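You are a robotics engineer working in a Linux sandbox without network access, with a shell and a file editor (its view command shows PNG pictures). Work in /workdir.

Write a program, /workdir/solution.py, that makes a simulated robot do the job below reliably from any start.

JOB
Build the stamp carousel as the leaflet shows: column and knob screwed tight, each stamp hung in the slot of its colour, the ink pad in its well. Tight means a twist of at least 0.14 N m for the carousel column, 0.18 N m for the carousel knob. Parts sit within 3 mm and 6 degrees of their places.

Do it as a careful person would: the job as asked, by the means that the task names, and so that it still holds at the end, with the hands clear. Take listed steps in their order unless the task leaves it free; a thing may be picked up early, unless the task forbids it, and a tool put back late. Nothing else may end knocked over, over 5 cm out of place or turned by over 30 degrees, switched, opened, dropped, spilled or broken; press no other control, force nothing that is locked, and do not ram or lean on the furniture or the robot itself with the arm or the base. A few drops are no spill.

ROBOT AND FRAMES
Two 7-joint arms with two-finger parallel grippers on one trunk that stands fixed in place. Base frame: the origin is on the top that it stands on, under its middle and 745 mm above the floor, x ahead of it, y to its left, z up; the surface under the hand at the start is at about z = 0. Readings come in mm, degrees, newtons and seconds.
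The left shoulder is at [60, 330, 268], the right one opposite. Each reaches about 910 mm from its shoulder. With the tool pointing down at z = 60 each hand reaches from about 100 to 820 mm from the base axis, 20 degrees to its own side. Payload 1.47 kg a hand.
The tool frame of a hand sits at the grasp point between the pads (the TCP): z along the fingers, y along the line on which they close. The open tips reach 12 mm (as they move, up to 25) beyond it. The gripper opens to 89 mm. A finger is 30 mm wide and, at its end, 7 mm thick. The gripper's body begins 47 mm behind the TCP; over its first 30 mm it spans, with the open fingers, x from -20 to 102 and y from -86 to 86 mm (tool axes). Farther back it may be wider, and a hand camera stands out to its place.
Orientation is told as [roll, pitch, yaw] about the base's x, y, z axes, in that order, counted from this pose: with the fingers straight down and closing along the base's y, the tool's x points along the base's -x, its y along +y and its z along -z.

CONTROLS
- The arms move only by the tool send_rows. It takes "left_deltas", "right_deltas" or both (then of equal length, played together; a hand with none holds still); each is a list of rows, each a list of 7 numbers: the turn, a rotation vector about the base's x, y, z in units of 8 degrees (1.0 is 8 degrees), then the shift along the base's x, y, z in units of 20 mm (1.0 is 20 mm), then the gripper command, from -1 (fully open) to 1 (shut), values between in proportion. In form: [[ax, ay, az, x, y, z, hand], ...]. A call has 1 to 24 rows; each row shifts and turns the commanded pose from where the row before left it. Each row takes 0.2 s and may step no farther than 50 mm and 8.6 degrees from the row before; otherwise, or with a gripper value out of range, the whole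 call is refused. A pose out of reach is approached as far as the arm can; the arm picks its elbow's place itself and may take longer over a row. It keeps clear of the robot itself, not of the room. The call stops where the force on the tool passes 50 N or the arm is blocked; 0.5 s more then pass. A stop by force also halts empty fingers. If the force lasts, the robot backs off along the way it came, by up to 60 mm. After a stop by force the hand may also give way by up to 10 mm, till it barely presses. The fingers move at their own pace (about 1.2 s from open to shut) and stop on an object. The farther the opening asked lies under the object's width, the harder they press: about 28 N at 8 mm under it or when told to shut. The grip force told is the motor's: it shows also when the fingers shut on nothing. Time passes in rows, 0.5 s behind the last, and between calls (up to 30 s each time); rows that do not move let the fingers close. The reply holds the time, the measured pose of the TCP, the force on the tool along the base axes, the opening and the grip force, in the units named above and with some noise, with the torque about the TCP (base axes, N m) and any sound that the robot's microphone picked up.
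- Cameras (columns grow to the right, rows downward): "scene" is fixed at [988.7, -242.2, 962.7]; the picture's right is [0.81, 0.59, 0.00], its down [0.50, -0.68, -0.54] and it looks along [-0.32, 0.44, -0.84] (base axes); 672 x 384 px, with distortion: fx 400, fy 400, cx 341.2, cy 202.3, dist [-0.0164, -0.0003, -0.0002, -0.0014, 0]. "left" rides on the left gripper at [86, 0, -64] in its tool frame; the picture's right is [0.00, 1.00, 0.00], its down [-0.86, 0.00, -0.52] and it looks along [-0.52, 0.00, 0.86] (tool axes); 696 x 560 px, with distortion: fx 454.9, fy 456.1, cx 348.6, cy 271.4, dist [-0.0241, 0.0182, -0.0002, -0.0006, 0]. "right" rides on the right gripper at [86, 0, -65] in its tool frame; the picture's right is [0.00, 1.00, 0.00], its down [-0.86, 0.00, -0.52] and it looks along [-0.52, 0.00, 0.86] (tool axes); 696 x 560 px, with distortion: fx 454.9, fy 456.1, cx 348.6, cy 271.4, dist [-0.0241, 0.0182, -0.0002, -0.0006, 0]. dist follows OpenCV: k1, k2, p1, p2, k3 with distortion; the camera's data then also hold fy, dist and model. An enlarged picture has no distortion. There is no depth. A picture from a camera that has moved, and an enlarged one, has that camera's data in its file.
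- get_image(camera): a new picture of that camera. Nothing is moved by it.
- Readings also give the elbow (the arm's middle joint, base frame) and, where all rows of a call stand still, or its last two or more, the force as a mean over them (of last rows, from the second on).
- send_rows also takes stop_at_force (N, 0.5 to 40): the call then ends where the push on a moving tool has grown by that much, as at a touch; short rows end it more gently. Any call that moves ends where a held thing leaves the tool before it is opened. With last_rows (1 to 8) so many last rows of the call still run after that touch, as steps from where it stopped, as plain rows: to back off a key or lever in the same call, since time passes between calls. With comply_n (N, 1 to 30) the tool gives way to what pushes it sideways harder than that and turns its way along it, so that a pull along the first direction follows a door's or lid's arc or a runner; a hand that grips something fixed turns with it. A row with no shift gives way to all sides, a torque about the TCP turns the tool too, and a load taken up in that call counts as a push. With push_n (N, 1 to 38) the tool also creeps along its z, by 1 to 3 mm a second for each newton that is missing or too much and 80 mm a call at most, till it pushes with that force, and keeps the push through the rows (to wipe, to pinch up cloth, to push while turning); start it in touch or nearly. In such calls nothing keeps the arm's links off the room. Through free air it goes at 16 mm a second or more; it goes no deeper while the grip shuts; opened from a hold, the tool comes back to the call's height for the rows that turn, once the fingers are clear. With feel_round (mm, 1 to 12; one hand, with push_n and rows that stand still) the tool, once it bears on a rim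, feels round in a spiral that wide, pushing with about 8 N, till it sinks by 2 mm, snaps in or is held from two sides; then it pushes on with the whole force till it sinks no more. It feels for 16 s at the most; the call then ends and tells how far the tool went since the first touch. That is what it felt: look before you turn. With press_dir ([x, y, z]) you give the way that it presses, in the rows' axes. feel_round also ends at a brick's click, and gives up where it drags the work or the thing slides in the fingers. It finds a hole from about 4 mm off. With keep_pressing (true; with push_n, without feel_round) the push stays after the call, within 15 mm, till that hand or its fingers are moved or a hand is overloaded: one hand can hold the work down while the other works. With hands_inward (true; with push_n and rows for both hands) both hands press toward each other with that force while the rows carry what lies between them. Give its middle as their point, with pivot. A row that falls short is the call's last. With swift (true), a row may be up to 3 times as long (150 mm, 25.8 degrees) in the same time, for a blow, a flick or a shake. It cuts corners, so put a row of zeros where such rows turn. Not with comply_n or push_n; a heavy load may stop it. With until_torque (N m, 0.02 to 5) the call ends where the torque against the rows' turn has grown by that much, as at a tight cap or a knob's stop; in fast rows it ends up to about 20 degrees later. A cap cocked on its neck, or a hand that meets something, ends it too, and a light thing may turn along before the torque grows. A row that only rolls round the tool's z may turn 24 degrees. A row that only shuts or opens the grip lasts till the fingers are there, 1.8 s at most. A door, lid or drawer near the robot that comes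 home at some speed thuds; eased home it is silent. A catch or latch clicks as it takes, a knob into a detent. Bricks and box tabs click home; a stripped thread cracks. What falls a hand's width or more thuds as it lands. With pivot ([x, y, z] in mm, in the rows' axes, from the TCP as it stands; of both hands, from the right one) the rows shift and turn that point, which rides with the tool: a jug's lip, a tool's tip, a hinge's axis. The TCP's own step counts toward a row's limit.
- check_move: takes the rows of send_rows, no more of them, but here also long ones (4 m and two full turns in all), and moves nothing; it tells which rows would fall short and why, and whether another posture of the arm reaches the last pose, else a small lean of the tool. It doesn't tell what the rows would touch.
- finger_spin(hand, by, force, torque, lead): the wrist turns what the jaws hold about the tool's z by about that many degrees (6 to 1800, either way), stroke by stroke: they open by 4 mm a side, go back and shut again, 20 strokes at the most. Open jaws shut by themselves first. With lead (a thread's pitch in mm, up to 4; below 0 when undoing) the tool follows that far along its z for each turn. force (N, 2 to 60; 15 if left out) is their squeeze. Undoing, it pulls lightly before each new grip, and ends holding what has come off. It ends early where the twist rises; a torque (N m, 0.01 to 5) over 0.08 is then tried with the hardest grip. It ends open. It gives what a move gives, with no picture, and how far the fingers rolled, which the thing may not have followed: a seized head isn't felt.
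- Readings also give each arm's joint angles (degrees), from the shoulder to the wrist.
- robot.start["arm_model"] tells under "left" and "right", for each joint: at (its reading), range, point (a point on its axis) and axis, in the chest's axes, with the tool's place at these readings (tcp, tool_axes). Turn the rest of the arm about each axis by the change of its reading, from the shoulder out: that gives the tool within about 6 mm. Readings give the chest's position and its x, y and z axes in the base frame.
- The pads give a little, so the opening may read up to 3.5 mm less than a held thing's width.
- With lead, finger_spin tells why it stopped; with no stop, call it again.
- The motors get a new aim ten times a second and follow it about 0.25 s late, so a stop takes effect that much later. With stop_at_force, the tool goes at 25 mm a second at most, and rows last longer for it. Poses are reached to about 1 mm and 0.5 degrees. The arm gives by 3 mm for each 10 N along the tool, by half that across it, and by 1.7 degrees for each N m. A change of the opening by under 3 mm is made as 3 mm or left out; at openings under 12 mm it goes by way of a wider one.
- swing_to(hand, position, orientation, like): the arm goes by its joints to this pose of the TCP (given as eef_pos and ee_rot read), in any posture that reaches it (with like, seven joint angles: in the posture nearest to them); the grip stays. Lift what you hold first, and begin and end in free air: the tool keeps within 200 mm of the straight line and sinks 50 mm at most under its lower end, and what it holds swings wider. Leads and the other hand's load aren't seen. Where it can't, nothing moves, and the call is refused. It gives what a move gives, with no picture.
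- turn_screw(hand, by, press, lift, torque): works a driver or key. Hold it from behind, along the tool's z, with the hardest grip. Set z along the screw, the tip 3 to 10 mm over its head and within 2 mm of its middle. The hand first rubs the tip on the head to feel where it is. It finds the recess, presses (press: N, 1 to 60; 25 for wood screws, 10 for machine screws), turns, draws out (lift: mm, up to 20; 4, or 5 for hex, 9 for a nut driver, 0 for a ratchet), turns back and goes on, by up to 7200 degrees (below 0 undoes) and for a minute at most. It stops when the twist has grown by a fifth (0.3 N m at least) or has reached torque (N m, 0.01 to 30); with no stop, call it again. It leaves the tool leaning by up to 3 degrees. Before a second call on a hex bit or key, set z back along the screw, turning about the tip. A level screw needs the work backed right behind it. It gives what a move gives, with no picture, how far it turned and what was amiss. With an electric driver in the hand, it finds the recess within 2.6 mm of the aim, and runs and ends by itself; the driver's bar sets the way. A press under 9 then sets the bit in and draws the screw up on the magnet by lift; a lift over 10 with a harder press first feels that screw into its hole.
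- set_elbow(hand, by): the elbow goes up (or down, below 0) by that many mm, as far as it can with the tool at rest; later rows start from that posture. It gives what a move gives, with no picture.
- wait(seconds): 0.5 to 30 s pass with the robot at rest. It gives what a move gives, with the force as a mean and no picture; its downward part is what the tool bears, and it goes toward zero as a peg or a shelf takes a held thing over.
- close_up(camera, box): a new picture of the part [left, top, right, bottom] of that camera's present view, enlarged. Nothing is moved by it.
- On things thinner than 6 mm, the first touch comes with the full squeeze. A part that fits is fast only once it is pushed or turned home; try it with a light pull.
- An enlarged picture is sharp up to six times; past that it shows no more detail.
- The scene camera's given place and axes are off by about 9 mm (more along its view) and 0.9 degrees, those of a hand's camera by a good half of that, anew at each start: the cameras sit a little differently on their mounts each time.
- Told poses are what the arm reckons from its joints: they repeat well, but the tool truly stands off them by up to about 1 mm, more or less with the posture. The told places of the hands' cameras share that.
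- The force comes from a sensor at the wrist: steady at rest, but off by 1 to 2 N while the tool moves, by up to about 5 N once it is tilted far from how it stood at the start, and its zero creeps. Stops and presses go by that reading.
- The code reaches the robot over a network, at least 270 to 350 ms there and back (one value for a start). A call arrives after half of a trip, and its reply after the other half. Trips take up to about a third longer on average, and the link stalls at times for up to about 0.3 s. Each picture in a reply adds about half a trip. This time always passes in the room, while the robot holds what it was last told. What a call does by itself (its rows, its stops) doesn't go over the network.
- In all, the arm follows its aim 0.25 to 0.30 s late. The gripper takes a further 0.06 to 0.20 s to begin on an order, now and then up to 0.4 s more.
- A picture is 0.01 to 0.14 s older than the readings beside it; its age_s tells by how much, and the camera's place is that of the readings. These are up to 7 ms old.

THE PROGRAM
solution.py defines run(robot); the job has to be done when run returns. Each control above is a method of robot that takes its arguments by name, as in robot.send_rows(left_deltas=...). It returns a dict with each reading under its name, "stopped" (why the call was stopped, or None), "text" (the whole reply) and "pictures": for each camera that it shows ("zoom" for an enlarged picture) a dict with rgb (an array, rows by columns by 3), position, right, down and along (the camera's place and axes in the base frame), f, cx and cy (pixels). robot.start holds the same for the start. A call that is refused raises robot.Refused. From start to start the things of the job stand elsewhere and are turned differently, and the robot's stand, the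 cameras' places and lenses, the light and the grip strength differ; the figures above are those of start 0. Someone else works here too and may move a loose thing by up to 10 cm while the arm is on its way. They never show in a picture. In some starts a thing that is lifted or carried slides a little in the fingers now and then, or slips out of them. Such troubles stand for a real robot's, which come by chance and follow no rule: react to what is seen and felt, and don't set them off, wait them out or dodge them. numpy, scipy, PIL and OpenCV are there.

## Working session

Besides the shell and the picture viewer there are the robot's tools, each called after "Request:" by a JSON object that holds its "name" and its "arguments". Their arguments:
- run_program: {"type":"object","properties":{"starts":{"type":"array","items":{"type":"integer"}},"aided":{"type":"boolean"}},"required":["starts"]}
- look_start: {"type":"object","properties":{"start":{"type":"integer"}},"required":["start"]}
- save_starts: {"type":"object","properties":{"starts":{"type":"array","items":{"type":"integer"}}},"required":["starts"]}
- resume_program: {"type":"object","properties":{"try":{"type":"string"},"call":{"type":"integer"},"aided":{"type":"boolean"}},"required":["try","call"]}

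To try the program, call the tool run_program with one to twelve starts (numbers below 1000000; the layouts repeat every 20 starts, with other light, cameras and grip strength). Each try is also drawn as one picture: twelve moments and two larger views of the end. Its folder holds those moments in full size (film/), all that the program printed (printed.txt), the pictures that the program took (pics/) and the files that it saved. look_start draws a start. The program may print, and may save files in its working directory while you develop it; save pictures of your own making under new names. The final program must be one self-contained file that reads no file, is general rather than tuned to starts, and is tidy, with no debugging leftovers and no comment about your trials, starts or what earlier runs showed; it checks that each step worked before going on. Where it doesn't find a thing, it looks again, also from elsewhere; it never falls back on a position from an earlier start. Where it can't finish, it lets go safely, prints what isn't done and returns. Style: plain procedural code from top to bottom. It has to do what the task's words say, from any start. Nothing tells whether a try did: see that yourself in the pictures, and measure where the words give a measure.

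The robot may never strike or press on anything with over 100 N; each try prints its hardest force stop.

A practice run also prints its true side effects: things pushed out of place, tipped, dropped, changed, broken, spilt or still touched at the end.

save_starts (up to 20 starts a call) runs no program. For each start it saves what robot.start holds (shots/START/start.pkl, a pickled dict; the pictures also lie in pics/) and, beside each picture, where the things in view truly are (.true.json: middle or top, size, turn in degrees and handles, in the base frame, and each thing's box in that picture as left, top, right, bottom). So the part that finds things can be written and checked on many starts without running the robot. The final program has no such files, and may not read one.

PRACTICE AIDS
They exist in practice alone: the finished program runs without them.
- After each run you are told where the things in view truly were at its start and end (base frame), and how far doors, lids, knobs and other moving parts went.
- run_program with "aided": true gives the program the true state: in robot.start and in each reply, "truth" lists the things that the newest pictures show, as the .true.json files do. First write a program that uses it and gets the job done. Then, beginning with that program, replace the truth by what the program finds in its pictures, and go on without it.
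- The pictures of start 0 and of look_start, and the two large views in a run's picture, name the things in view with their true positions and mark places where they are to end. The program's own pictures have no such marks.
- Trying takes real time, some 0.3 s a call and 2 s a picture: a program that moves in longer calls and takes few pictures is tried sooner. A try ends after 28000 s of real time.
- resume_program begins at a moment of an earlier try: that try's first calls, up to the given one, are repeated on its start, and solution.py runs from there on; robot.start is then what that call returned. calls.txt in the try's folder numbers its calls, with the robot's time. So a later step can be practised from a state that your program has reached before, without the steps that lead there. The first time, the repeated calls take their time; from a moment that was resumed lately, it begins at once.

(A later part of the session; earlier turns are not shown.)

```bash
cd /workdir && cat dev/p6.py
```

```text
# ---------------------------------------------------------------- the parts' places

# The stack in the leaflet's order: height of each part's seat, and where it first comes to bear.
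STACK = {"column": (18.0, 23.0), "ring": (68.0, 68.0), "wheel": (76.0, 76.0),
         "sleeve": (104.0, 104.0), "dish": (121.0, 121.0), "knob": (125.0, 131.0)}
STAMPS = [f"{colour} stamp" for colour in COLOURS]
COLUMN_TOP, WELL_FLOOR = 137.0, 12.0
HANG_DEPTH, ENTRY_RADIUS, ENTRY_RISE = 33.0, 97.0, 11.0  # a stamp's foot is this far below the wheel
THREADS = {"column": (1.25, 0.14), "knob": (1.0, 0.18)}  # pitch, and the twist that counts as tight
STROKE, LAST_TURN = 280.0, {"column": 48.0, "knob": 100.0}  # how far the wrist turns in one grip


def place_of(name):
    """The part as it is to end."""
    base = things["base"]
    if name in STAMPS:
        wheel, rot = things["wheel"], turn(UP * 45.0 * STAMPS.index(name))
        pos = wheel["pos"] + wheel["rot"] @ rot[:, 0] * HANG_RADIUS - UP * HANG_DEPTH
        return new_thing(name, pos, turn(UP * bearing(wheel["rot"] @ rot[:, 0])))
    spot = [*WELL, WELL_FLOOR] if name == "pad" else [*STUD, STACK[name][0]]
    return new_thing(name, base["pos"] + base["rot"] @ spot, base["rot"])


def way_in(place):
    """Where a part hovers, and any other points that it passes, on the way to its place."""
    if place["kind"] == "stamp":
        entry = place["pos"] + place["rot"][:, 0] * (ENTRY_RADIUS - HANG_RADIUS) + UP * ENTRY_RISE
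        return [entry + UP * 55.0, entry, place["pos"], place["pos"] + UP * LIFT]
    top = {"column": STUD_TOP, "pad": BASE_TOP}.get(place["name"], COLUMN_TOP)
    return [flat(place["pos"]) + UP * (top + 22.0), place["pos"]]


def placing_rots(held, place):
    """The tool's orientations in which the held part stands as its place needs."""
    up, yaw = held["rot"][:, 2], bearing(place["rot"][:, 0])
    if held["kind"] in ("wheel", "pad"):
        yaw -= bearing(levelled(up, 0.0) @ held["rot"][:, 0])
    step = {"wheel": 360, "pad": 180, "stamp": 180}.get(held["kind"], 20)
    return [levelled(up, yaw + more) for more in range(0, 360, step)]


def plan_placing(held, place, maps):
    """The easiest orientation of the tool for putting the held part in its place, with its cost."""
    return min(((rot, pose_cost("left", [point - rot @ held["pos"] for point in way_in(place)], rot,
                                min(held["hold"][2] + SPARE, FULL_OPENING), maps))
                for rot in placing_rots(held, place)), key=by_score)


def obstacles_for(name):
    """The obstacles on a part's way in, without those that it is made to pass closely."""
    close = [] if name == "pad" else ["wheel", *STAMPS] if name in STAMPS else STACK
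    return obstacles(without=[name, "base", *(other for other in state["placed"] if other in close)])


def plan_fetch(thing, most_cost):
    """A grasp with which the left hand can put the part straight into its place, if there is one."""
    if tilt_of(thing) > 25.0:
        return None
    place, maps, best, placing = place_of(thing["name"]), obstacles_for(thing["name"]), (None, most_cost), {}
    for grasp in grasps(thing, ["left"], HOLDS[thing["kind"]][:1], (0, -12, 12, -20, 20, -30, 30)):
        cost, key = grasp["cost"] + 0.08 * abs(grasp["lean"]), grasp["lean"]
        if cost < best[1]:
            if key not in placing or thing["kind"] in ("wheel", "pad"):
                placing[key] = plan_placing(grasp["held"], place, maps)[1]
            best = min(best, (grasp, cost + placing[key]), key=by_score)
    return best[0]


def fetch(name):
    """Gets the part into the left hand, first bringing it nearer or standing it up if need be."""
    most_cost = 8.0
    for _ in range(10):
        thing = locate(name)
        direct = plan_fetch(thing, most_cost)
        grasp = direct or plan_relay(thing)
        if not grasp:
            grasp = direct = plan_fetch(thing, IMPOSSIBLE)
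        if not grasp:
            state["doubtful"].add(name)
            raise Trouble(f"the hands cannot get at the {name}")
        note("plan", name, "direct" if direct else "relay", grasp["hand"], grasp["hold"], grasp["lean"], grasp["cost"], grasp["pos"], yaw_and_lean(grasp["rot"]))  #DBG
        grasp = approach(grasp)
        if grasp:
            grip(grasp)
            shift(grasp["hand"], UP * 30.0, 10.0)
            held_thing()
            shift(grasp["hand"], UP * (LIFT - 30.0))
            held_thing()
            if direct:
                return
            set_down()
            most_cost = IMPOSSIBLE
    raise Trouble(f"the {name} could not be brought into the left hand")


# ---------------------------------------------------------------- putting parts in place

def built(but=None):
    return [things[name] for name in state["placed"] if name != but]


def check_base(view, blockers):
    base, match = fit(things["base"], [view], (4, 2, 1), (4, 4, 0.01), (0.01, 0.01, 1), blockers=blockers)
    note("base", base, match, base["pos"] - things["base"]["pos"])  #DBG
    if match < 0.4:
        state["doubtful"].add("base")
        raise Trouble("the base is not where it was")
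    accept(base)


def check_column(view, blockers):
    """Measures where the column stands; where it is hidden, the base tells that."""
    column, match = fit(things["column"], [view], (2, 1, 0.5), (2, 2, 0.1), (0.1, 0.1, 3), blockers=blockers)
    note("column", column, match, column["pos"] - place_of("column")["pos"])  #DBG
    if match > 0.55:
        accept(moved(things["base"], flat(column["pos"] - place_of("column")["pos"])))
    else:
        check_base(look("left"), [things["column"], *blockers])


def refit_wheel(wheel, view, blockers):
    """Measures how the wheel is turned and tilted, as it is free to do both."""
    return fit(wheel, [view], (4, 2, 0.8), (0.5, 0.5, 0.1), (0.7, 0.7, 4), blockers=blockers)


def find_slots():
    """Looks at the wheel on its column, and tells by the colours how it is turned."""
    seat = place_of("wheel")
    for roll in (0.0, 110.0, -110.0):
        view = look_from("left", *viewpoint("left", seat["pos"], roll, 190.0))
        turned = [moved(seat, turned=UP * yaw, about=seat["pos"]) for yaw in range(0, 360, 5)]
        wheel, match = refit_wheel(max(turned, key=lambda wheel: colour_match(wheel, view)), view, built("wheel"))
        note("slots", wheel, match, colour_match(wheel, view), against_truth(wheel))  #DBG
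        if match > 0.55 and colour_match(wheel, view) > 0.2:
            for name in state["placed"].intersection(STAMPS):
                things[name] = in_room(relative(things[name], seat["pos"], things["wheel"]["rot"]), seat["pos"], wheel["rot"])
            accept(wheel)
            return
    state["doubtful"].add("base")
    raise Trouble("the wheel is not where it was")


def sight_place(name):
    """Measures the held part and its place, in one picture if it can show both; returns the place."""
    thing = held_thing()
    if name in STAMPS:
        view = look("left", (middle_of(thing) + on_axis(place_of(name), HANG_DEPTH)) / 2, 68.0)
    else:
        view = look("left", middle_of(thing) - UP * 12.0 * (name in STACK), size_of(thing) + 20.0)
    measure_held(view, built())
    if name in STAMPS:
        wheel, match = refit_wheel(things["wheel"], view, [held_thing(), *built("wheel")])
        note("wheel", wheel, match, against_truth(wheel))  #DBG
        if match > 0.6:
            accept(wheel)
    elif name in ("column", "wheel", "pad"):
        check_base(look("left"), [held_thing(), *built()])
    else:
        check_column(view, [held_thing(), *built("column")])
    return place_of(name)


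def hover_with(name):
    """Brings the held part over the start of its way in, measuring again until it is true to it."""
    place = place_of(name)
    rot, cost = plan_placing(state["held"], place, obstacles_for(name))
    if cost >= IMPOSSIBLE:
        raise Trouble(f"the way to the {name}'s place is not free")
    travel("left", way_in(place)[0] - rot @ state["held"]["pos"], rot)
    for _ in range(3):
        place = sight_place(name)
        here, here_rot = tool_pose("left")
        rot = levelled(state["held"]["rot"][:, 2], yaw_and_lean(here_rot)[0])
        if state["held"]["kind"] in ("wheel", "pad", "stamp"):
            rot = min(placing_rots(state["held"], place), key=lambda option: np.linalg.norm(option - here_rot))
        pos = way_in(place)[0] - rot @ state["held"]["pos"]
        move("left", pos, rot, 6.0)
        if np.linalg.norm(flat(pos - here)) < 3.0 and np.linalg.norm(turn_vector(rot @ here_rot.T)) < 3.5:
            return place
    raise Trouble(f"the {name} does not line up with its place")


def lower_into_place(name):
    """Lowers the held part onto its seat, feeling for the hole, and lets go once it bears there."""
    hover_with(name)
    seat = WELL_FLOOR if name == "pad" else STACK[name][1]
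    for _ in range(4):
        touched = feel_along("left", UP * (seat - 4.5 - held_thing()["pos"][2]), enough=7.0)
        gap = held_thing()["pos"][2] - seat
        note("lowered", touched, gap, reading("left", "wrist_force"), against_truth(held_thing()))  #DBG
        if gap < 2.5:
            break
        stand_still("left", 4, push_n=8, feel_round=3, press_dir=[0, 0, -1])
    if gap > 2.5 or not (touched or reading("left", "wrist_force")[2] > 3.0):
        state["doubtful"].add("base")
        raise Trouble(f"the {name} does not come to bear on its seat")
    let_go(12.0)


def straighten_wheel():
    """Turns the wheel back to the leaflet's position, by the held stamp in its slot."""
    hub = things["wheel"]["pos"]
    astray = wrap(bearing(things["base"]["rot"][:, 0]) - bearing(things["wheel"]["rot"][:, 0]))
    if 3.5 < abs(astray) < 25.0:
        turn_about("left", hub, astray)
        for name in ("wheel", *state["placed"].intersection(STAMPS)):
            things[name] = moved(things[name], turned=UP * astray, about=hub)


def hang(name):
    """Slides the held stamp's neck along its slot, and lowers it until it hangs by its head."""
    place = hover_with(name)
    if feel_along("left", way_in(place)[1] - held_thing()["pos"], force=5.0, step=5.0) > 2.0:
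        raise Trouble(f"something is in the {name}'s way")
    short = feel_along("left", flat(place["pos"] - held_thing()["pos"]), force=5.0, step=3.0, enough=1.5)
    note("slid", short, held_thing(), place)  #DBG
    if short > 1.5:
        raise Trouble(f"the {name} does not go into its slot")
    straighten_wheel()
    touched = feel_along("left", UP * (place_of(name)["pos"][2] - 1.0 - held_thing()["pos"][2]), force=3.0, enough=4.0)
    note("hung", touched, held_thing(), place_of(name), reading("left", "wrist_force"))  #DBG
    let_go(7.0)


def leave_slot():
    """Takes a held stamp whose foot is under the wheel back out along its slot."""
    stamp, hub = held_thing(), things["wheel"]["pos"]
    out = flat(stamp["pos"] - hub)
    if stamp["pos"][2] < hub[2] and np.linalg.norm(out) < ENTRY_RADIUS:
        shift("left", UP * (hub[2] - HANG_DEPTH + ENTRY_RISE - stamp["pos"][2]), 4.0)
        shift("left", unit(out) * ENTRY_RADIUS - out, 5.0)


def seen_in_place(name, view):
    """Whether the view shows the part in its place; a threaded one may still stand high."""
    place, blockers = place_of(name), built(name)
    heights = sorted(set(STACK[name])) if name in THREADS else [place["pos"][2]]
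    thing, match = max((fit(moved(place, UP * (height - place["pos"][2])), [view], (2.5, 1.2, 0.6), 2, (2, 2, 4),
                            blockers=blockers) for height in heights), key=by_score)
    miss = np.hypot(np.linalg.norm(flat(thing["pos"] - place["pos"])),
                    thing["pos"][2] - np.clip(thing["pos"][2], heights[0], heights[-1]))
    note("in place?", thing, match, colour_match(thing, view), miss, thing["pos"] - place["pos"], against_truth(thing))  #DBG
    if match < 0.45 or colour_match(thing, view) < 0.25 or miss > 2.8 or tilt_of(thing) > 5.0:
        return False
    accept(thing if name in ("wheel", *STAMPS) else dict(place, pos=np.append(place["pos"][:2], thing["pos"][2])))
    return True


def is_in_place(name, hovering):
    """Looks at the part's place, from where the hand hovers and, failing that, from other sides."""
    place = place_of(name)
    point, half = middle_of(place), size_of(place) + 14.0
    if hovering and seen_in_place(name, look("left", point, half)):
        return True
    for roll in (0.0, 100.0, -100.0):
        pos, yaw = viewpoint("left", point, roll, 230.0 - point[2])
        travel("left", pos, tool_rot(yaw))
        if seen_in_place(name, look("left", point, half)):
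            return True
    return False


# ---------------------------------------------------------------- screwing

def twist_about(point):
    """The moment on the left tool about the plumb line through a point (N m)."""
    lever = (tool_pose("left")[0] - point) / 1000.0
    return (reading("left", "moment") + np.cross(lever, reading("left", "wrist_force")))[2]


def roll(angle, **options):
    count = 1 + int(abs(angle) / 22.0)
    step = -tool_pose("left")[1][:, 2] * angle / count
    return send("left", [(step, np.zeros(3))] * count, **options)


def reach_round(name, pos, rot, width):
    state["jaws"]["left"] = width + SPARE
    travel("left", pos - rot[:, 2] * HOVER, rot)
    if close_in("left", pos, rot, 60.0) > 3.0:
        raise Trouble(f"the fingers do not get round the {name}")


def pinch(name, width):
    if abs(set_jaws("left", max(width - 10.0, 0.0)) - width) > 4.0:
        raise Trouble(f"the {name} is not between the fingers")


def run_in(name, angle):
    """Turns a threaded part down, stroke by stroke, by this angle or until it is snug; returns how far."""
    width, turned = HOLDS[name][0][2], 0.0
    pos = grasp_pose(place_of(name), HOLDS[name][0], heading(0.0), 0.0)[0]
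    rot = tool_rot(bearing(pos - SHOULDER["left"]) - 180.0 + STROKE / 2)
    if np.linalg.norm(tool_pose("left")[0] - pos) > 5.0:
        reach_round(name, pos, rot, width)
    while turned < angle - 10.0:
        pinch(name, width)
        snug = roll(-min(angle - turned, STROKE), until_torque=0.15)["stopped"]
        set_jaws("left", width + 10.0)
        turned += yaw_sweep("left", pos, rot)
        note("stroke", turned, snug, tool_pose("left")[0] - pos, reading("left", "joint angles"), truth_of(name))  #DBG
        roll(yaw_sweep("left", pos, rot))
        if snug:
            move("left", pos, rot)
            break
    return turned


def reach_for_foot(width):
    """Brings the fingers round the column's foot, leaning so that the hand passes the shaft."""
    shift("left", UP * LIFT)
    point, maps = on_axis(place_of("column"), 18.0), obstacles(without=["base", "column"])
    rots = [turn(UP * yaw) @ tool_rot(0.0, (0.0, 30.0, 0.0)) for yaw in range(0, 360, 15)]
    rot = min(rots, key=lambda rot: max(
        pose_cost("left", [point - option[:, 2] * back for back in (14.0, 14.0 + HOVER)], option, width + SPARE, maps)
        for option in (rot, turn(-UP * LAST_TURN["column"]) @ rot)))
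    reach_round("column", point - rot[:, 2] * 14.0, rot, width)


def tighten(name):
    """Grips a part where it is widest and twists it in small steps; returns the twist reached."""
    axis, width = place_of(name)["pos"], 2 * max(tube[3] for tube in TUBES[name])
    if name == "column":
        reach_for_foot(width)
    stand_still("left", 3)
    rest, twists, reached = twist_about(axis), [0.0], 0.0
    pinch(name, width)
    while reached < THREADS[name][1] + 0.06 and len(twists) <= LAST_TURN[name] / 4.0:
        turn_about("left", axis, -4.0)
        twists.append(twist_about(axis) - rest)
        reached = max(reached, np.mean(twists[-2:]))
    set_jaws("left", width + SPARE)
    note("twists", np.array(twists) * 100, "rest", rest, twist_about(axis), truth_of(name))  #DBG
    shift("left", -tool_pose("left")[1][:, 2] * HOVER)
    return reached


def screw_tight(name):
    """Runs a threaded part in, to just short of its thread's end, and tightens it."""
    (seat, start), (pitch, need) = STACK[name], THREADS[name]
    to_go, twist = 360.0 * (start - seat) / pitch - 25.0, 0.0
    for _ in range(8):
        to_go -= run_in(name, max(to_go, STROKE) if twist < need / 2 else 0.0)
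        twist = tighten(name)
        if twist > need + 0.01:
            break
    if twist < need:
        raise Trouble(f"the {name} does not get tight")
    if not is_in_place(name, True) or things[name]["pos"][2] > (seat + start) / 2 + 1.0:
        raise Trouble(f"the {name} is not screwed down")
    things[name] = place_of(name)
```

```bash
cd /workdir && cat dev/p9.py dev/wrap.py
```

```text
# ---------------------------------------------------------------- the job

def recover(keep=None):
    """After a trouble: gets the hand clear, and sets down what it holds, unless that is to be kept."""
    held = state["held"]
    if held:
        set_jaws(held["hand"], 0.0)
        if reading(held["hand"], "opening") < held["hold"][2] - 5.0:
            fallen = in_room(held, *tool_pose(held["hand"]))
            things[held["name"]] = new_thing(held["name"], fallen["pos"] - UP * lowest(fallen), fallen["rot"])
            state["doubtful"].add(held["name"])
            state["held"] = held = None
        elif held["kind"] == "stamp":
            leave_slot()
    for hand in state["at work"]:
        if not held and reading(hand, "opening") > 5.0:
            set_jaws(hand, max(reading(hand, "opening") + 8.0, state["jaws"][hand]))
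        pos, rot = tool_pose(hand)
        heights = [height for height in range(0, 160, 10) if posture(hand, pos + UP * height, rot)]
        shift(hand, UP * min(max(heights, default=0.0), max(240.0 - pos[2], 0.0)), 12.0)
    if held and not (held["name"] == keep and held["tries"] == 1):
        set_down()


def put_in_place(name):
    """Fetches a part, puts it in its place and checks that it is there."""
    if not state["held"]:
        if name in state["tried"] and is_in_place(name, False):
            return
        state["tried"].discard(name)
        state["placed"].discard(name)
        fetch(name)
    state["held"]["tries"] += 1
    (hang if name in STAMPS else lower_into_place)(name)
    state["tried"].add(name)
    if not is_in_place(name, True):
        state["doubtful"].add(name)
        raise Trouble(f"the {name} is not seen in its place")


def do_step(name):
    """Does one step of the leaflet, starting it over after a trouble; tells whether it is done."""
    for attempt in range(6):
        try:
            if attempt or state["held"]:
                recover(keep=name)
            locate("base")
            if name in STAMPS and (attempt or "wheel" in state["doubtful"]):
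                find_slots()
            put_in_place(name)
            state["placed"].add(name)
            if name in THREADS:
                screw_tight(name)
            return True
        except Trouble as trouble:
            note("TROUBLE", trouble)  #DBG
            print(f"{name}: {trouble}")
    state["placed"].discard(name)
    return False


def ease_of(name):
    """Stamps that stand upright and near come first: that clears room for the others."""
    thing = things.get(name)
    return np.linalg.norm(thing["pos"] - SHOULDER["left"]) + 10.0 * tilt_of(thing) if thing else np.inf


def inspect():
    """Looks at the carousel from three sides; a stamp or pad that is not seen in place is not done."""
    find_slots()
    unseen = state["placed"] - set(STACK)
    for roll in (0.0, 120.0, -120.0):
        if unseen:
            view = look_from("left", *viewpoint("left", place_of("wheel")["pos"], roll, 190.0))
            unseen = {name for name in unseen if not seen_in_place(name, view)}
    state["placed"] -= unseen


def build():
    survey()
    if not all(do_step(name) for name in STACK):
        return
    state["doubtful"].add("wheel")  # tightening the knob may have turned it
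    for last_round in (False, True):
        for name in (*sorted(STAMPS, key=ease_of), "pad"):
            if name not in state["placed"]:
                do_step(name)
        if state["held"]:
            recover()
        if not last_round:
            inspect()


def withdraw():
    """Sets down whatever is still held, and takes the hands clear."""
    try:
        if state["held"]:
            recover()
    except Trouble:
        if state["held"]:
            feel_along(state["held"]["hand"], -UP * lowest(held_thing()))
            let_go()
    for hand in list(state["at work"]):
        park(hand)


def begin(robot):
    things.clear()
    state.update({
        "robot": robot, "readings": robot.start, "gain": {}, "held": None,
        "jaws": dict.fromkeys(SHOULDER, FULL_OPENING), "mount": {hand: np.zeros(6) for hand in SHOULDER},
        "ground": np.zeros((*GRID.shape[:2], 4), np.float32), "at work": set(SHOULDER),
        "placed": set(), "tried": set(), "doubtful": set(), "refuted": {}, "failed": {}, "bad spots": []})


def run(robot):
    begin(robot)
    for stage in (build, withdraw):
        try:
            stage()
        except Trouble as trouble:
            print(f"Stopped: {trouble}")
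    missing = [name for name in (*STACK, *STAMPS, "pad") if name not in state["placed"]]
    print(f"Not done: {', '.join(missing)}." if missing else "The carousel is built.")

# ---- development wrapper
import time as _time, pickle as _pickle, traceback as _tb, base64 as _b64
_out = [None]
def _fmt(a):
    if isinstance(a, (float, np.floating)): return '%.2f' % a
    if isinstance(a, np.ndarray): return '[' + ' '.join('%.1f' % x for x in a.ravel()) + ']'
    if isinstance(a, (list, tuple)): return '[' + ' '.join(_fmt(x) for x in a) + ']'
    if isinstance(a, dict) and 'kind' in a: return '<%s %s t%.1f>%.0f y%.1f>' % (a['name'], _fmt(a['pos']), tilt_of(a), bearing(a['rot'][:, 2]), bearing(a['rot'][:, 0]))
    return str(a)
def note(*a):
    s = '%d %.0fs ' % (state.get('ncall', 0), state['readings']['time'] if 'readings' in state else 0) + ' '.join(_fmt(x) for x in a)
    if _out[0]: _out[0].write(s + '\n')
    elif state.get('verbose'): print(s)
_order = order
_SKIP = ('robot', 'readings', 'log', 'snaps', 'truth', 'ground', 'grounds')
def restore():
    import zlib; a, b, g = _pickle.loads(zlib.decompress(_b64.b64decode(SNAP))); state.update(a); things.clear(); things.update(b)
    state['ground'] = np.dstack([cv2.resize(x.astype(np.float32), GRID.shape[1::-1], interpolation=cv2.INTER_NEAREST) for x in g])
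def order(name, **k):
    state['snaps'].setdefault(state['ncall'], _pickle.dumps(({a: b for a, b in state.items() if a not in _SKIP}, things)))
    r = _order(name, **k); state['ncall'] = state.get('ncall', 0) + 1
    rd = state['readings']
    state['log'].append((name, k, {a: b for a, b in rd.items() if a not in ('pictures', 'truth')}, r.get('truth'),
                         {c: {a: b for a, b in p.items() if a != 'rgb'} for c, p in r.get('pictures', {}).items()}))
    if r.get('truth'): state['truth'].update({t['name']: t for t in r['truth']})
    ex = [l for l in r['text'].split('\n') if not l.startswith(('left_', 'right_', 'chest', 'time', 'left joints', 'right joints', 'taken', 'stops so', 'hardest')) and 'times; it has' not in l]
    if ex: note('   >>', name, ' | '.join(ex)[:600])
    return r
def truth(n): return next(t for k, t in state['truth'].items() if n in k)
_run = run
def run(robot):
    _out[0] = open('out.txt', 'w', buffering=1); t = _time.time(); c = _time.process_time()
    state['log'] = []; state['ncall'] = 0; state['snaps'] = {}; state['truth'] = {x['name']: x for x in robot.start.get('truth') or []}
    try:
        if 'main' in globals(): begin(robot); main()
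        else: _run(robot)
    except Exception:
        note('CRASH', _tb.format_exc()); print(_tb.format_exc()[-300:])
    note('real', _time.time() - t, 'cpu', _time.process_time() - c)
    state['snaps'].setdefault(state['ncall'], _pickle.dumps(({a: b for a, b in state.items() if a not in _SKIP}, things)))
    _pickle.dump({'snaps': state['snaps'], 'log': state['log'], 'mount': state.get('mount'), 'gain': state.get('gain'), 'things': things, 'ground': state.get('ground')}, open('log.pkl', 'wb'))
_TN = {'base': 'carousel base', 'pad': 'pad tin'}
def truth_of(n):
    k = _TN.get(n) or (n.split()[0] + ' office' if 'stamp' in n else n)
    t = next((t for a, t in state.get('truth', {}).items() if k in a), None)
    return '' if t is None else 'T%s y%s t%s' % (t['centre'], t['yaw'], t['tilt'])
def against_truth(th):
    n = th['name']; k = _TN.get(n) or (n.split()[0] + ' office' if 'stamp' in n else n)
    t = next((t for a, t in state.get('truth', {}).items() if k in a), None)
    if t is None: return ''
    return 'E%s t%s y%s' % (_fmt(on_axis(th, t['size'][2] / 2) - t['centre']), t['tilt'], t['yaw'])
```

```bash
cd /workdir && cat dev/p1.py dev/p4.py
```

```text
"""Builds the stamp carousel as its leaflet shows.

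The left hand assembles; the right hand passes it the parts that lie beyond its reach.
Every part is found by matching a model of its shape to the hand cameras' pictures, is
measured again in the fingers, and is checked in its place before the next step begins.
Lengths are in mm, angles in degrees, and poses in the robot's base frame.
"""
import functools

import cv2
import numpy as np
from scipy.spatial.transform import Rotation

# ---------------------------------------------------------------- the parts

# Round parts as stacked tubes (from height, to height, inner radius, outer radius).
TUBES = {
    "column": [(0, 49.6, 0, 10.8), (49.6, 102.6, 0, 5.8), (102.6, 118.6, 0, 2.8)],
    "ring": [(0, 8, 6.3, 15)],
    "wheel": [(6, 28, 6.3, 12)],
    "sleeve": [(0, 16, 6.3, 10)],
    "dish": [(0, 14, 25.8, 28.9), (0, 4, 3.35, 25.8)],
    "knob": [(0, 20, 3, 6.6), (20, 31.2, 0, 13.7)],
    "stamp": [(0, 3, 0, 13), (3, 13.3, 0, 13.9), (13.3, 38, 0, 4.5), (38, 58.6, 0, 11)],
}
COLOURS = ["yellow", "green", "teal", "blue", "purple", "pink", "red", "orange"]  # round the wheel
BASE_HALF, BASE_TOP = np.array([130.0, 85.0]), 18.0
STUD, STUD_TOP = np.array([-45.0, 0.0]), 32.0
WELL, WELL_HALF = np.array([85.0, -20.0]), np.array([26.1, 39.1])
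PAD_HALF, LABEL_HALF, PAD_TOP = np.array([25.5, 38.5]), np.array([18.0, 30.0]), 20.0
WHEEL_RADIUS, PLATE_TOP, HANG_RADIUS = 75.0, 6.0, 58.0
BOARD_TOP = 8.0
LEAFLET_HALF, LEAFLET_DEPTH, LEAFLET_TOP = 210.0, 193.0, (-150.0, 260.0)  # it stands as a wedge

# ---------------------------------------------------------------- the robot

UP = np.array([0.0, 0.0, 1.0])
TOOL_DOWN = np.diag([-1.0, 1.0, -1.0])
FULL_OPENING = 89.0
SHOULDER = {"left": np.array([60.0, 330.0, 268.0]), "right": np.array([60.0, -330.0, 268.0])}
ROLL_SIGN = {"left": 1.0, "right": -1.0}
UPPER_ARM, FOREARM, WRIST_OFFSET, WRIST_TO_TCP = 297.7, 351.2, 76.0, 246.5

state = {}  # the robot, its newest readings, the cameras' corrections and the jaws' commands
things = {}  # name -> what is known of that thing: kind, pos, rot


class Trouble(Exception):
    """A step did not go as meant; it is looked at again and repeated."""


# ---------------------------------------------------------------- geometry

def unit(v):
    return v / (np.linalg.norm(v, axis=-1, keepdims=True) + 1e-12)


def flat(v):
    return np.array([v[0], v[1], 0.0])


def turn(vector):
    return cv2.Rodrigues(np.radians(np.array(vector, float)))[0]


def turn_vector(rot):
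    return Rotation.from_matrix(rot).as_rotvec(degrees=True)


def heading(angle):
    return np.array([np.cos(np.radians(angle)), np.sin(np.radians(angle)), 0.0])


def bearing(v):
    return np.degrees(np.arctan2(v[1], v[0]))


def wrap(angle):
    return (angle + 180.0) % 360.0 - 180.0


def angle_between(a, b):
    return np.degrees(np.arctan2(np.linalg.norm(np.cross(a, b)), a @ b))


def swing(a, b):
    """The rotation vector of the shortest turn from direction a to direction b."""
    axis = np.cross(a, b)
    if np.linalg.norm(axis) < 1e-9:
        axis = np.cross(a, [0.6, 0.8, 0.0])
    return unit(axis) * angle_between(a, b)


def tool_rot(yaw, lean=(0.0, 0.0, 0.0)):
    return turn(lean) @ turn(UP * yaw) @ TOOL_DOWN


def yaw_and_lean(rot):
    lean = swing(-UP, rot[:, 2])
    return bearing((turn(lean).T @ rot @ TOOL_DOWN)[:, 0]), lean


def new_thing(name, pos, rot):
    return {"name": name, "kind": name.split()[-1], "pos": np.array(pos, float), "rot": np.array(rot, float)}


def on_axis(thing, height):
    return thing["pos"] + thing["rot"][:, 2] * height


def moved(thing, by=(0.0, 0.0, 0.0), turned=(0.0, 0.0, 0.0), about=0.0):
    return dict(thing, pos=about + turn(turned) @ (thing["pos"] - about) + by, rot=turn(turned) @ thing["rot"])


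def relative(thing, pos, rot):
    """The thing as seen from a frame, such as the tool's."""
    return dict(thing, pos=rot.T @ (thing["pos"] - pos), rot=rot.T @ thing["rot"])


def in_room(thing, pos, rot):
    return dict(thing, pos=pos + rot @ thing["pos"], rot=rot @ thing["rot"])


def tilt_of(thing):
    return angle_between(thing["rot"][:, 2], UP)


def tip_length(opening):
    """How far the fingertips stand beyond the TCP at this opening."""
    return 25.0 - 13.0 * (max(opening - 15.0, 0.0) / 74.0) ** 2.5


def rectangle(middle, half):
    return middle + half * np.array([[-1, -1], [1, -1], [1, 1], [-1, 1]])


def prism(corners, low, high):
    return np.array([[x, y, z] for z in (low, high) for x, y in corners], float)


@functools.cache
def pieces(kind):
    """The corners of the convex pieces that make up a thing, in its own frame."""
    circle = np.array([heading(angle)[:2] for angle in range(0, 360, 15)])
    if kind == "base":
        return [prism(rectangle(0, BASE_HALF), 0, BASE_TOP), prism(STUD + 4 * circle, BASE_TOP, STUD_TOP)]
    if kind == "pad":
        return [prism(rectangle(0, PAD_HALF), 0, PAD_TOP)]
    if kind == "leaflet":
        profile = np.vstack([np.linspace(corner, LEAFLET_TOP, 30) for corner in ((0, 0), (-LEAFLET_DEPTH, 0))])
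        return [np.array([[x, y, z] for x, z in profile for y in np.linspace(-LEAFLET_HALF, LEAFLET_HALF, 36)])]
    plate = [prism(WHEEL_RADIUS * circle, 0, PLATE_TOP)] if kind == "wheel" else []
    return plate + [prism(outer * circle, low, high) for low, high, _, outer in TUBES[kind]]


def corners_of(thing):
    return thing["pos"] + np.vstack(pieces(thing["kind"])) @ thing["rot"].T


def middle_of(thing):
    corners = corners_of(thing)
    return (corners.min(0) + corners.max(0)) / 2


def lowest(thing):
    return corners_of(thing)[:, 2].min()


def hand_boxes(opening):
    """The hand as boxes in the tool frame, fingers first: their middles and half sizes."""
    tip, face = tip_length(opening), opening / 2
    finger = [(-15.5, 15.5, face, face + 7, tip - 9, tip), (-15.5, 15.5, face, face + 14, -49, tip - 9),
              (-13, 13, face, face + 30, -60, tip - 40), (-8, 8, face, face + 51, -85, tip - 55)]
    bounds = finger + [(x0, x1, -y1, -y0, z0, z1) for x0, x1, y0, y1, z0, z1 in finger]
    bounds += [(-22, 28, -52, 52, -80, -47), (-57, 40, -53, 53, -180, -80),
               (20, 109, -15, 15, -130, -66), (-48, 48, -48, 48, -292, -180)]
    bounds = np.array(bounds, float).reshape(-1, 3, 2)
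    return bounds.mean(2), np.ptp(bounds, axis=2) / 2


def posture(hand, pos, rot):
    """Estimates the arm's posture at this pose, elbow up; None if it is out of reach."""
    along = rot[:, 2]
    out = unit(flat(pos - SHOULDER[hand]))
    for _ in range(5):
        out = unit(out - (out @ along) * along)
        wrist = pos - WRIST_TO_TCP * along - WRIST_OFFSET * out
        line = wrist - SHOULDER[hand]
        span = np.clip(np.linalg.norm(line), 150.0, UPPER_ARM + FOREARM - 0.1)
        rise = np.arcsin(unit(line)[2]) + np.arccos(
            (UPPER_ARM ** 2 + span ** 2 - FOREARM ** 2) / (2 * UPPER_ARM * span))
        ahead = unit(flat(line))
        elbow = SHOULDER[hand] + UPPER_ARM * (np.cos(rise) * ahead + np.sin(rise) * UP)
        out = forearm = turn(np.cross(UP, ahead) * 12.75) @ unit(wrist - elbow)
    if span > UPPER_ARM + FOREARM - 14.0:
        return None
    return {"elbow": elbow, "wrist": wrist, "bearing": bearing(ahead),
            "stoop": 79.8 - np.degrees(rise), "bend": angle_between(forearm, along),
            "roll": np.degrees(np.arctan2(forearm @ rot[:, 1], forearm @ rot[:, 0]))}


# ---------------------------------------------------------------- moving

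def order(name, **arguments):
    try:
        reply = getattr(state["robot"], name)(**arguments)
    except state["robot"].Refused as refusal:
        raise Trouble(f"the robot refused: {refusal}") from None
    if "left_eef_pos" in reply:
        state["readings"] = reply
    return reply


def reading(hand, name):
    return np.array(state["readings"][f"{hand}_{name}"], float)[()]


def tool_pose(hand):
    rot = Rotation.from_euler("xyz", reading(hand, "ee_rot"), degrees=True).as_matrix()
    return reading(hand, "eef_pos"), rot @ TOOL_DOWN


def send(hand, steps, **options):
    """Plays (turn, shift) steps, and returns the last reply; a stop ends them."""
    grip = float(np.clip(1.0 - 2.0 * state["jaws"][hand] / FULL_OPENING, -1.0, 1.0))
    rows = [[*(np.array(t) / 8.0).tolist(), *(np.array(s) / 20.0).tolist(), grip] for t, s in steps]
    for first in range(0, len(rows), 24):
        reply = order("send_rows", **{f"{hand}_deltas": rows[first:first + 24]}, **options)
        if reply["stopped"]:
            break
    return reply


def stand_still(hand, rows, **options):
    return send(hand, [(np.zeros(3), np.zeros(3))] * rows, **options)


def shift(hand, vector, step=20.0, **options):
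    count = max(1, int(np.ceil(np.linalg.norm(vector) / step)))
    return send(hand, [(np.zeros(3), np.array(vector) / count)] * count, **options)


def follow(hand, poses):
    """Takes the tool through these poses, one a row."""
    track = [tool_pose(hand), *poses]
    reply = send(hand, [(turn_vector(rot @ last_rot.T), pos - last)
                        for (last, last_rot), (pos, rot) in zip(track, track[1:])])
    (here, here_rot), (pos, rot) = tool_pose(hand), poses[-1]
    if len(poses) > 6: note("  at", hand, pos, yaw_and_lean(rot), "err", here - pos, "j", reading(hand, "joint angles"), "est", [(posture(hand, pos, rot) or {}).get(k) for k in ("stoop", "bend", "roll")])  #DBG
    if reply["stopped"]:
        raise Trouble(reply["stopped"])
    if np.linalg.norm(here - pos) > 6.0 or np.linalg.norm(turn_vector(here_rot @ rot.T)) > 3.0:
        raise Trouble(f"the {hand} arm fell short")


def move(hand, pos, rot, step=20.0):
    """Goes straight to a pose nearby."""
    start, start_rot = tool_pose(hand)
    sweep = turn_vector(rot @ start_rot.T)
    count = 1 + int(max(np.linalg.norm(pos - start) / step, np.linalg.norm(sweep) / 6.0))
    follow(hand, [(start + share * (pos - start), turn(share * sweep) @ start_rot)
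                  for share in np.linspace(0, 1, count + 1)[1:]])


def turn_about(hand, point, angle):
    """Turns the tool about the plumb line through a point."""
    pos, rot = tool_pose(hand)
    turns = [turn(UP * part) for part in np.linspace(0, angle, 2 + int(abs(angle) / 4.0))[1:]]
    follow(hand, [(point + part @ (pos - point), part @ rot) for part in turns] + 2 * [
        (point + turns[-1] @ (pos - point), turns[-1] @ rot)])


def feel_along(hand, vector, force=4.0, step=2.5, enough=0.0):
    """Moves by a vector until the tool touches something; returns how far it stopped short.

    A touch counts if it comes twice at the same place, or no more than enough before the end.
    """
    goal, way, left = tool_pose(hand)[0] + vector, unit(vector), np.linalg.norm(vector)
    for attempt in range(5):
        stopped = shift(hand, way * left, step, stop_at_force=force)["stopped"]
        before, left = left, (goal - tool_pose(hand)[0]) @ way
        if not stopped:
            return 0.0
        if left < max(enough, 0.5) or (attempt and before - left < 1.5):
            break
    return max(left, 0.1)


def set_jaws(hand, opening):
    """Asks for this opening, and returns the one that the fingers came to."""
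    state["jaws"][hand] = opening
    stand_still(hand, 1)
    return reading(hand, "opening")


def raise_elbow(hand):
    """A high elbow keeps the upper arm off the leaflet and the wrist within its range."""
    arm = posture(hand, *tool_pose(hand))
    if not arm or reading(hand, "elbow")[2] < arm["elbow"][2] - 7.0:
        order("set_elbow", hand=hand, by=120)




# ---------------------------------------------------------------- room to move

IMPOSSIBLE = 100.0
MARGINS = (2, 5, 9, 15, 30)
CROWDING = np.array([IMPOSSIBLE, 3.0, 1.5, 0.6, 0.2])  # the cost of coming within each margin
MOST_STOOP = {"left": 57.0, "right": 66.0}  # the left upper arm has to pass over the leaflet
PARKED = {"left": np.array([500.0, 480.0, 300.0]), "right": np.array([380.0, -480.0, 300.0])}


def cells(points):
    index = np.clip(np.round((points[:, :2] - GRID[0, 0]) / 2.0), 0, np.array(GRID.shape[:2]) - 1)
    return tuple(index.astype(int).T)


def disc(radius):
    return cv2.getStructuringElement(cv2.MORPH_ELLIPSE, (2 * int(np.ceil(radius / 2.0)) + 1,) * 2)


def tops_of(some_things):
    """How high these things stand over each cell of the grid."""
    tops = np.full(GRID.shape[:2], -50.0, np.float32)
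    for thing in some_things:
        for corners in pieces(thing["kind"]):
            corners = thing["pos"] + corners @ thing["rot"].T
            outline = ((corners[:, :2] - GRID[0, 0])[:, ::-1] * 8).astype(np.int32)
            heights, layer = np.ceil(corners[:, 2]), np.full_like(tops, -50.0)
            for below, level in zip(np.unique(heights), np.unique(heights)[1:]):
                cv2.fillConvexPoly(layer, cv2.convexHull(outline[heights >= below]), float(level), shift=4)
            tops = np.maximum(tops, layer)
    return tops


def obstacles(without=()):
    """The heights of all that stands on the table, grown by each of the margins."""
    seen, bare = np.moveaxis(state["ground"], -1, 0)[:2]
    clutter = cv2.morphologyEx(((seen > 0.9) & (bare < 0.3)).astype(np.uint8), cv2.MORPH_OPEN, disc(4))
    clutter = cv2.morphologyEx(clutter, cv2.MORPH_CLOSE, disc(8))
    tops = np.where(clutter, CLUTTER_TOP + 25.0 * cv2.erode(clutter, disc(40)), -50.0).astype(np.float32)
    tops = np.maximum(tops, tops_of(thing for name, thing in things.items() if name not in without))
    return np.dstack([cv2.dilate(tops, disc(margin)) + margin for margin in MARGINS])


def roughness():
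    """How uneven the table looks at each cell: board edges and pegs stand out."""
    wood, slope = np.moveaxis(state["ground"], -1, 0)[2:]
    return cv2.blur(np.where(wood > 0.9, slope / (wood + 1e-6), 0.035).astype(np.float32), (3, 3))


@functools.cache
def hand_points(opening):
    """Points on the fingers, and points just outside the rest of the hand, in the tool frame."""
    parts = [[], []]
    for index, (middle, half) in enumerate(zip(*hand_boxes(opening))):
        body = index not in (0, 1, 4, 5)
        steps = [np.linspace(-1, 1, 2 + int(2 * size / (11.0 if body else 5.5))) for size in half]
        lattice = np.stack(np.meshgrid(*steps), -1).reshape(-1, 3)
        parts[body].append(middle + lattice[np.abs(lattice).max(1) == 1.0] * (half + 3.0 * body))
    return [np.vstack(part) for part in parts]


def crowding(maps, pos, rot, opening, load=None):
    """How close the hand at this pose, and what it holds, comes to anything."""
    fingers, body = (pos + points @ rot.T for points in hand_points(round(opening)))
    points = np.vstack([fingers, body] + ([corners_of(in_room(load, pos, rot))] if load else []))
    return CROWDING @ (maps[cells(points)] > points[:, 2:]).any(0) + IMPOSSIBLE * (body[:, 2].min() < BOARD_TOP + 4.0)


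def strain(hand, pos, rot, maps):
    """How awkward a pose is for the arm."""
    arm = posture(hand, pos, rot)
    if not arm or not 18.0 < arm["bend"] < 135.0 or arm["stoop"] > MOST_STOOP[hand]:
        return IMPOSSIBLE
    forearm = np.linspace(arm["wrist"], arm["elbow"], 8)[:5]
    return (IMPOSSIBLE * (maps[cells(forearm)][:, -1] > forearm[:, 2] - 55.0).any()
            + (arm["roll"] / 140.0) ** 4 + 0.5 * max(abs(arm["roll"]) - 160.0, 0.0)
            + 0.25 * max(arm["stoop"] - 47.0, 0.0) + 0.1 * max(35.0 - arm["bend"], 0.0))


def pose_cost(hand, positions, rot, opening, maps, load=None):
    """The strain and crowding at the worst of these positions of the tool."""
    cost = max(strain(hand, pos, rot, maps) for pos in positions)
    return cost if cost >= IMPOSSIBLE else cost + max(crowding(maps, pos, rot, opening, load) for pos in positions)


def yaw_sweep(hand, pos, rot):
    """The turn about the plumb line that takes the tool to a pose within the wrist's range."""
    roll = posture(hand, pos, rot)["roll"] - ROLL_SIGN[hand] * reading(hand, "joint angles")[6]
    return roll + wrap(yaw_and_lean(rot)[0] - yaw_and_lean(tool_pose(hand)[1])[0] - roll)


def route(hand, pos, rot, via):
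    """The poses on the way to a pose; the tool turns between the two via points."""
    start, start_rot = tool_pose(hand)
    (yaw, lean), end_lean, sweep = yaw_and_lean(start_rot), yaw_and_lean(rot)[1], yaw_sweep(hand, pos, rot)
    turning = abs(sweep) + np.linalg.norm(end_lean - lean)
    corners = np.column_stack([[start, *via, pos], [0.0, 0.0, 1.0, 1.0]])
    poses = []
    for a, b in zip(corners, corners[1:]):
        count = int(np.ceil(max(np.linalg.norm((b - a)[:3]) / 38.0, (b - a)[3] * turning / 8.0)))
        for *point, share in [*np.linspace(a, b, count + 1)[1:], b][:2 * count]:
            poses.append((np.array(point), tool_rot(yaw + share * sweep, lean + share * (end_lean - lean))))
    return poses or [(pos, rot)]


def drawn_in(hand, point, height, radius):
    """The point, raised to at least this height and brought within this radius of the shoulder."""
    out = flat(point - SHOULDER[hand])
    return flat(point) - unit(out) * max(np.linalg.norm(out) - radius, 0.0) + UP * max(point[2], height)


def travel(hand, pos, rot):
    """Takes the hand to a pose by the clearest way, with the other hand out of the way."""
    other = "right" if hand == "left" else "left"
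    if other in state["at work"]:
        state["at work"].discard(other)
        park(other)
    if not posture(hand, pos, rot):
        raise Trouble(f"the {hand} arm cannot reach there")
    raise_elbow(hand)
    maps, load = obstacles(), state["held"] if state["held"] and state["held"]["hand"] == hand else None
    maps[..., -1] = np.maximum(maps[..., -1], 90.0)
    opening = max(reading(hand, "opening"), state["jaws"][hand])
    ways = {}
    for height in (0.0, 160.0, 210.0, 260.0, 310.0):
        for radius in (900.0, 620.0, 540.0):
            via = [drawn_in(hand, point, height, radius) for point in (tool_pose(hand)[0], pos)]
            key = tuple(np.round(np.concatenate(via)))
            if key not in ways:
                poses = route(hand, pos, rot, via)
                ways[key] = poses, sum(0.02 + crowding(maps, *pose, opening, load)
                                       + 5.0 * (strain(hand, *pose, maps) >= IMPOSSIBLE) for pose in poses)
    poses, cost = min(ways.values(), key=by_score)
    if cost > 4: note("  way", cost, len(poses))  #DBG
    if cost > IMPOSSIBLE + 3.0 * crowding(maps, *tool_pose(hand), opening, load):
        raise Trouble(f"the {hand} arm has no clear way")
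    state["at work"].add(hand)
    follow(hand, poses)


def park(hand):
    state["jaws"][hand] = FULL_OPENING
    travel(hand, PARKED[hand], tool_rot(bearing(PARKED[hand] - SHOULDER[hand]) - 180.0))
    state["at work"].discard(hand)
```

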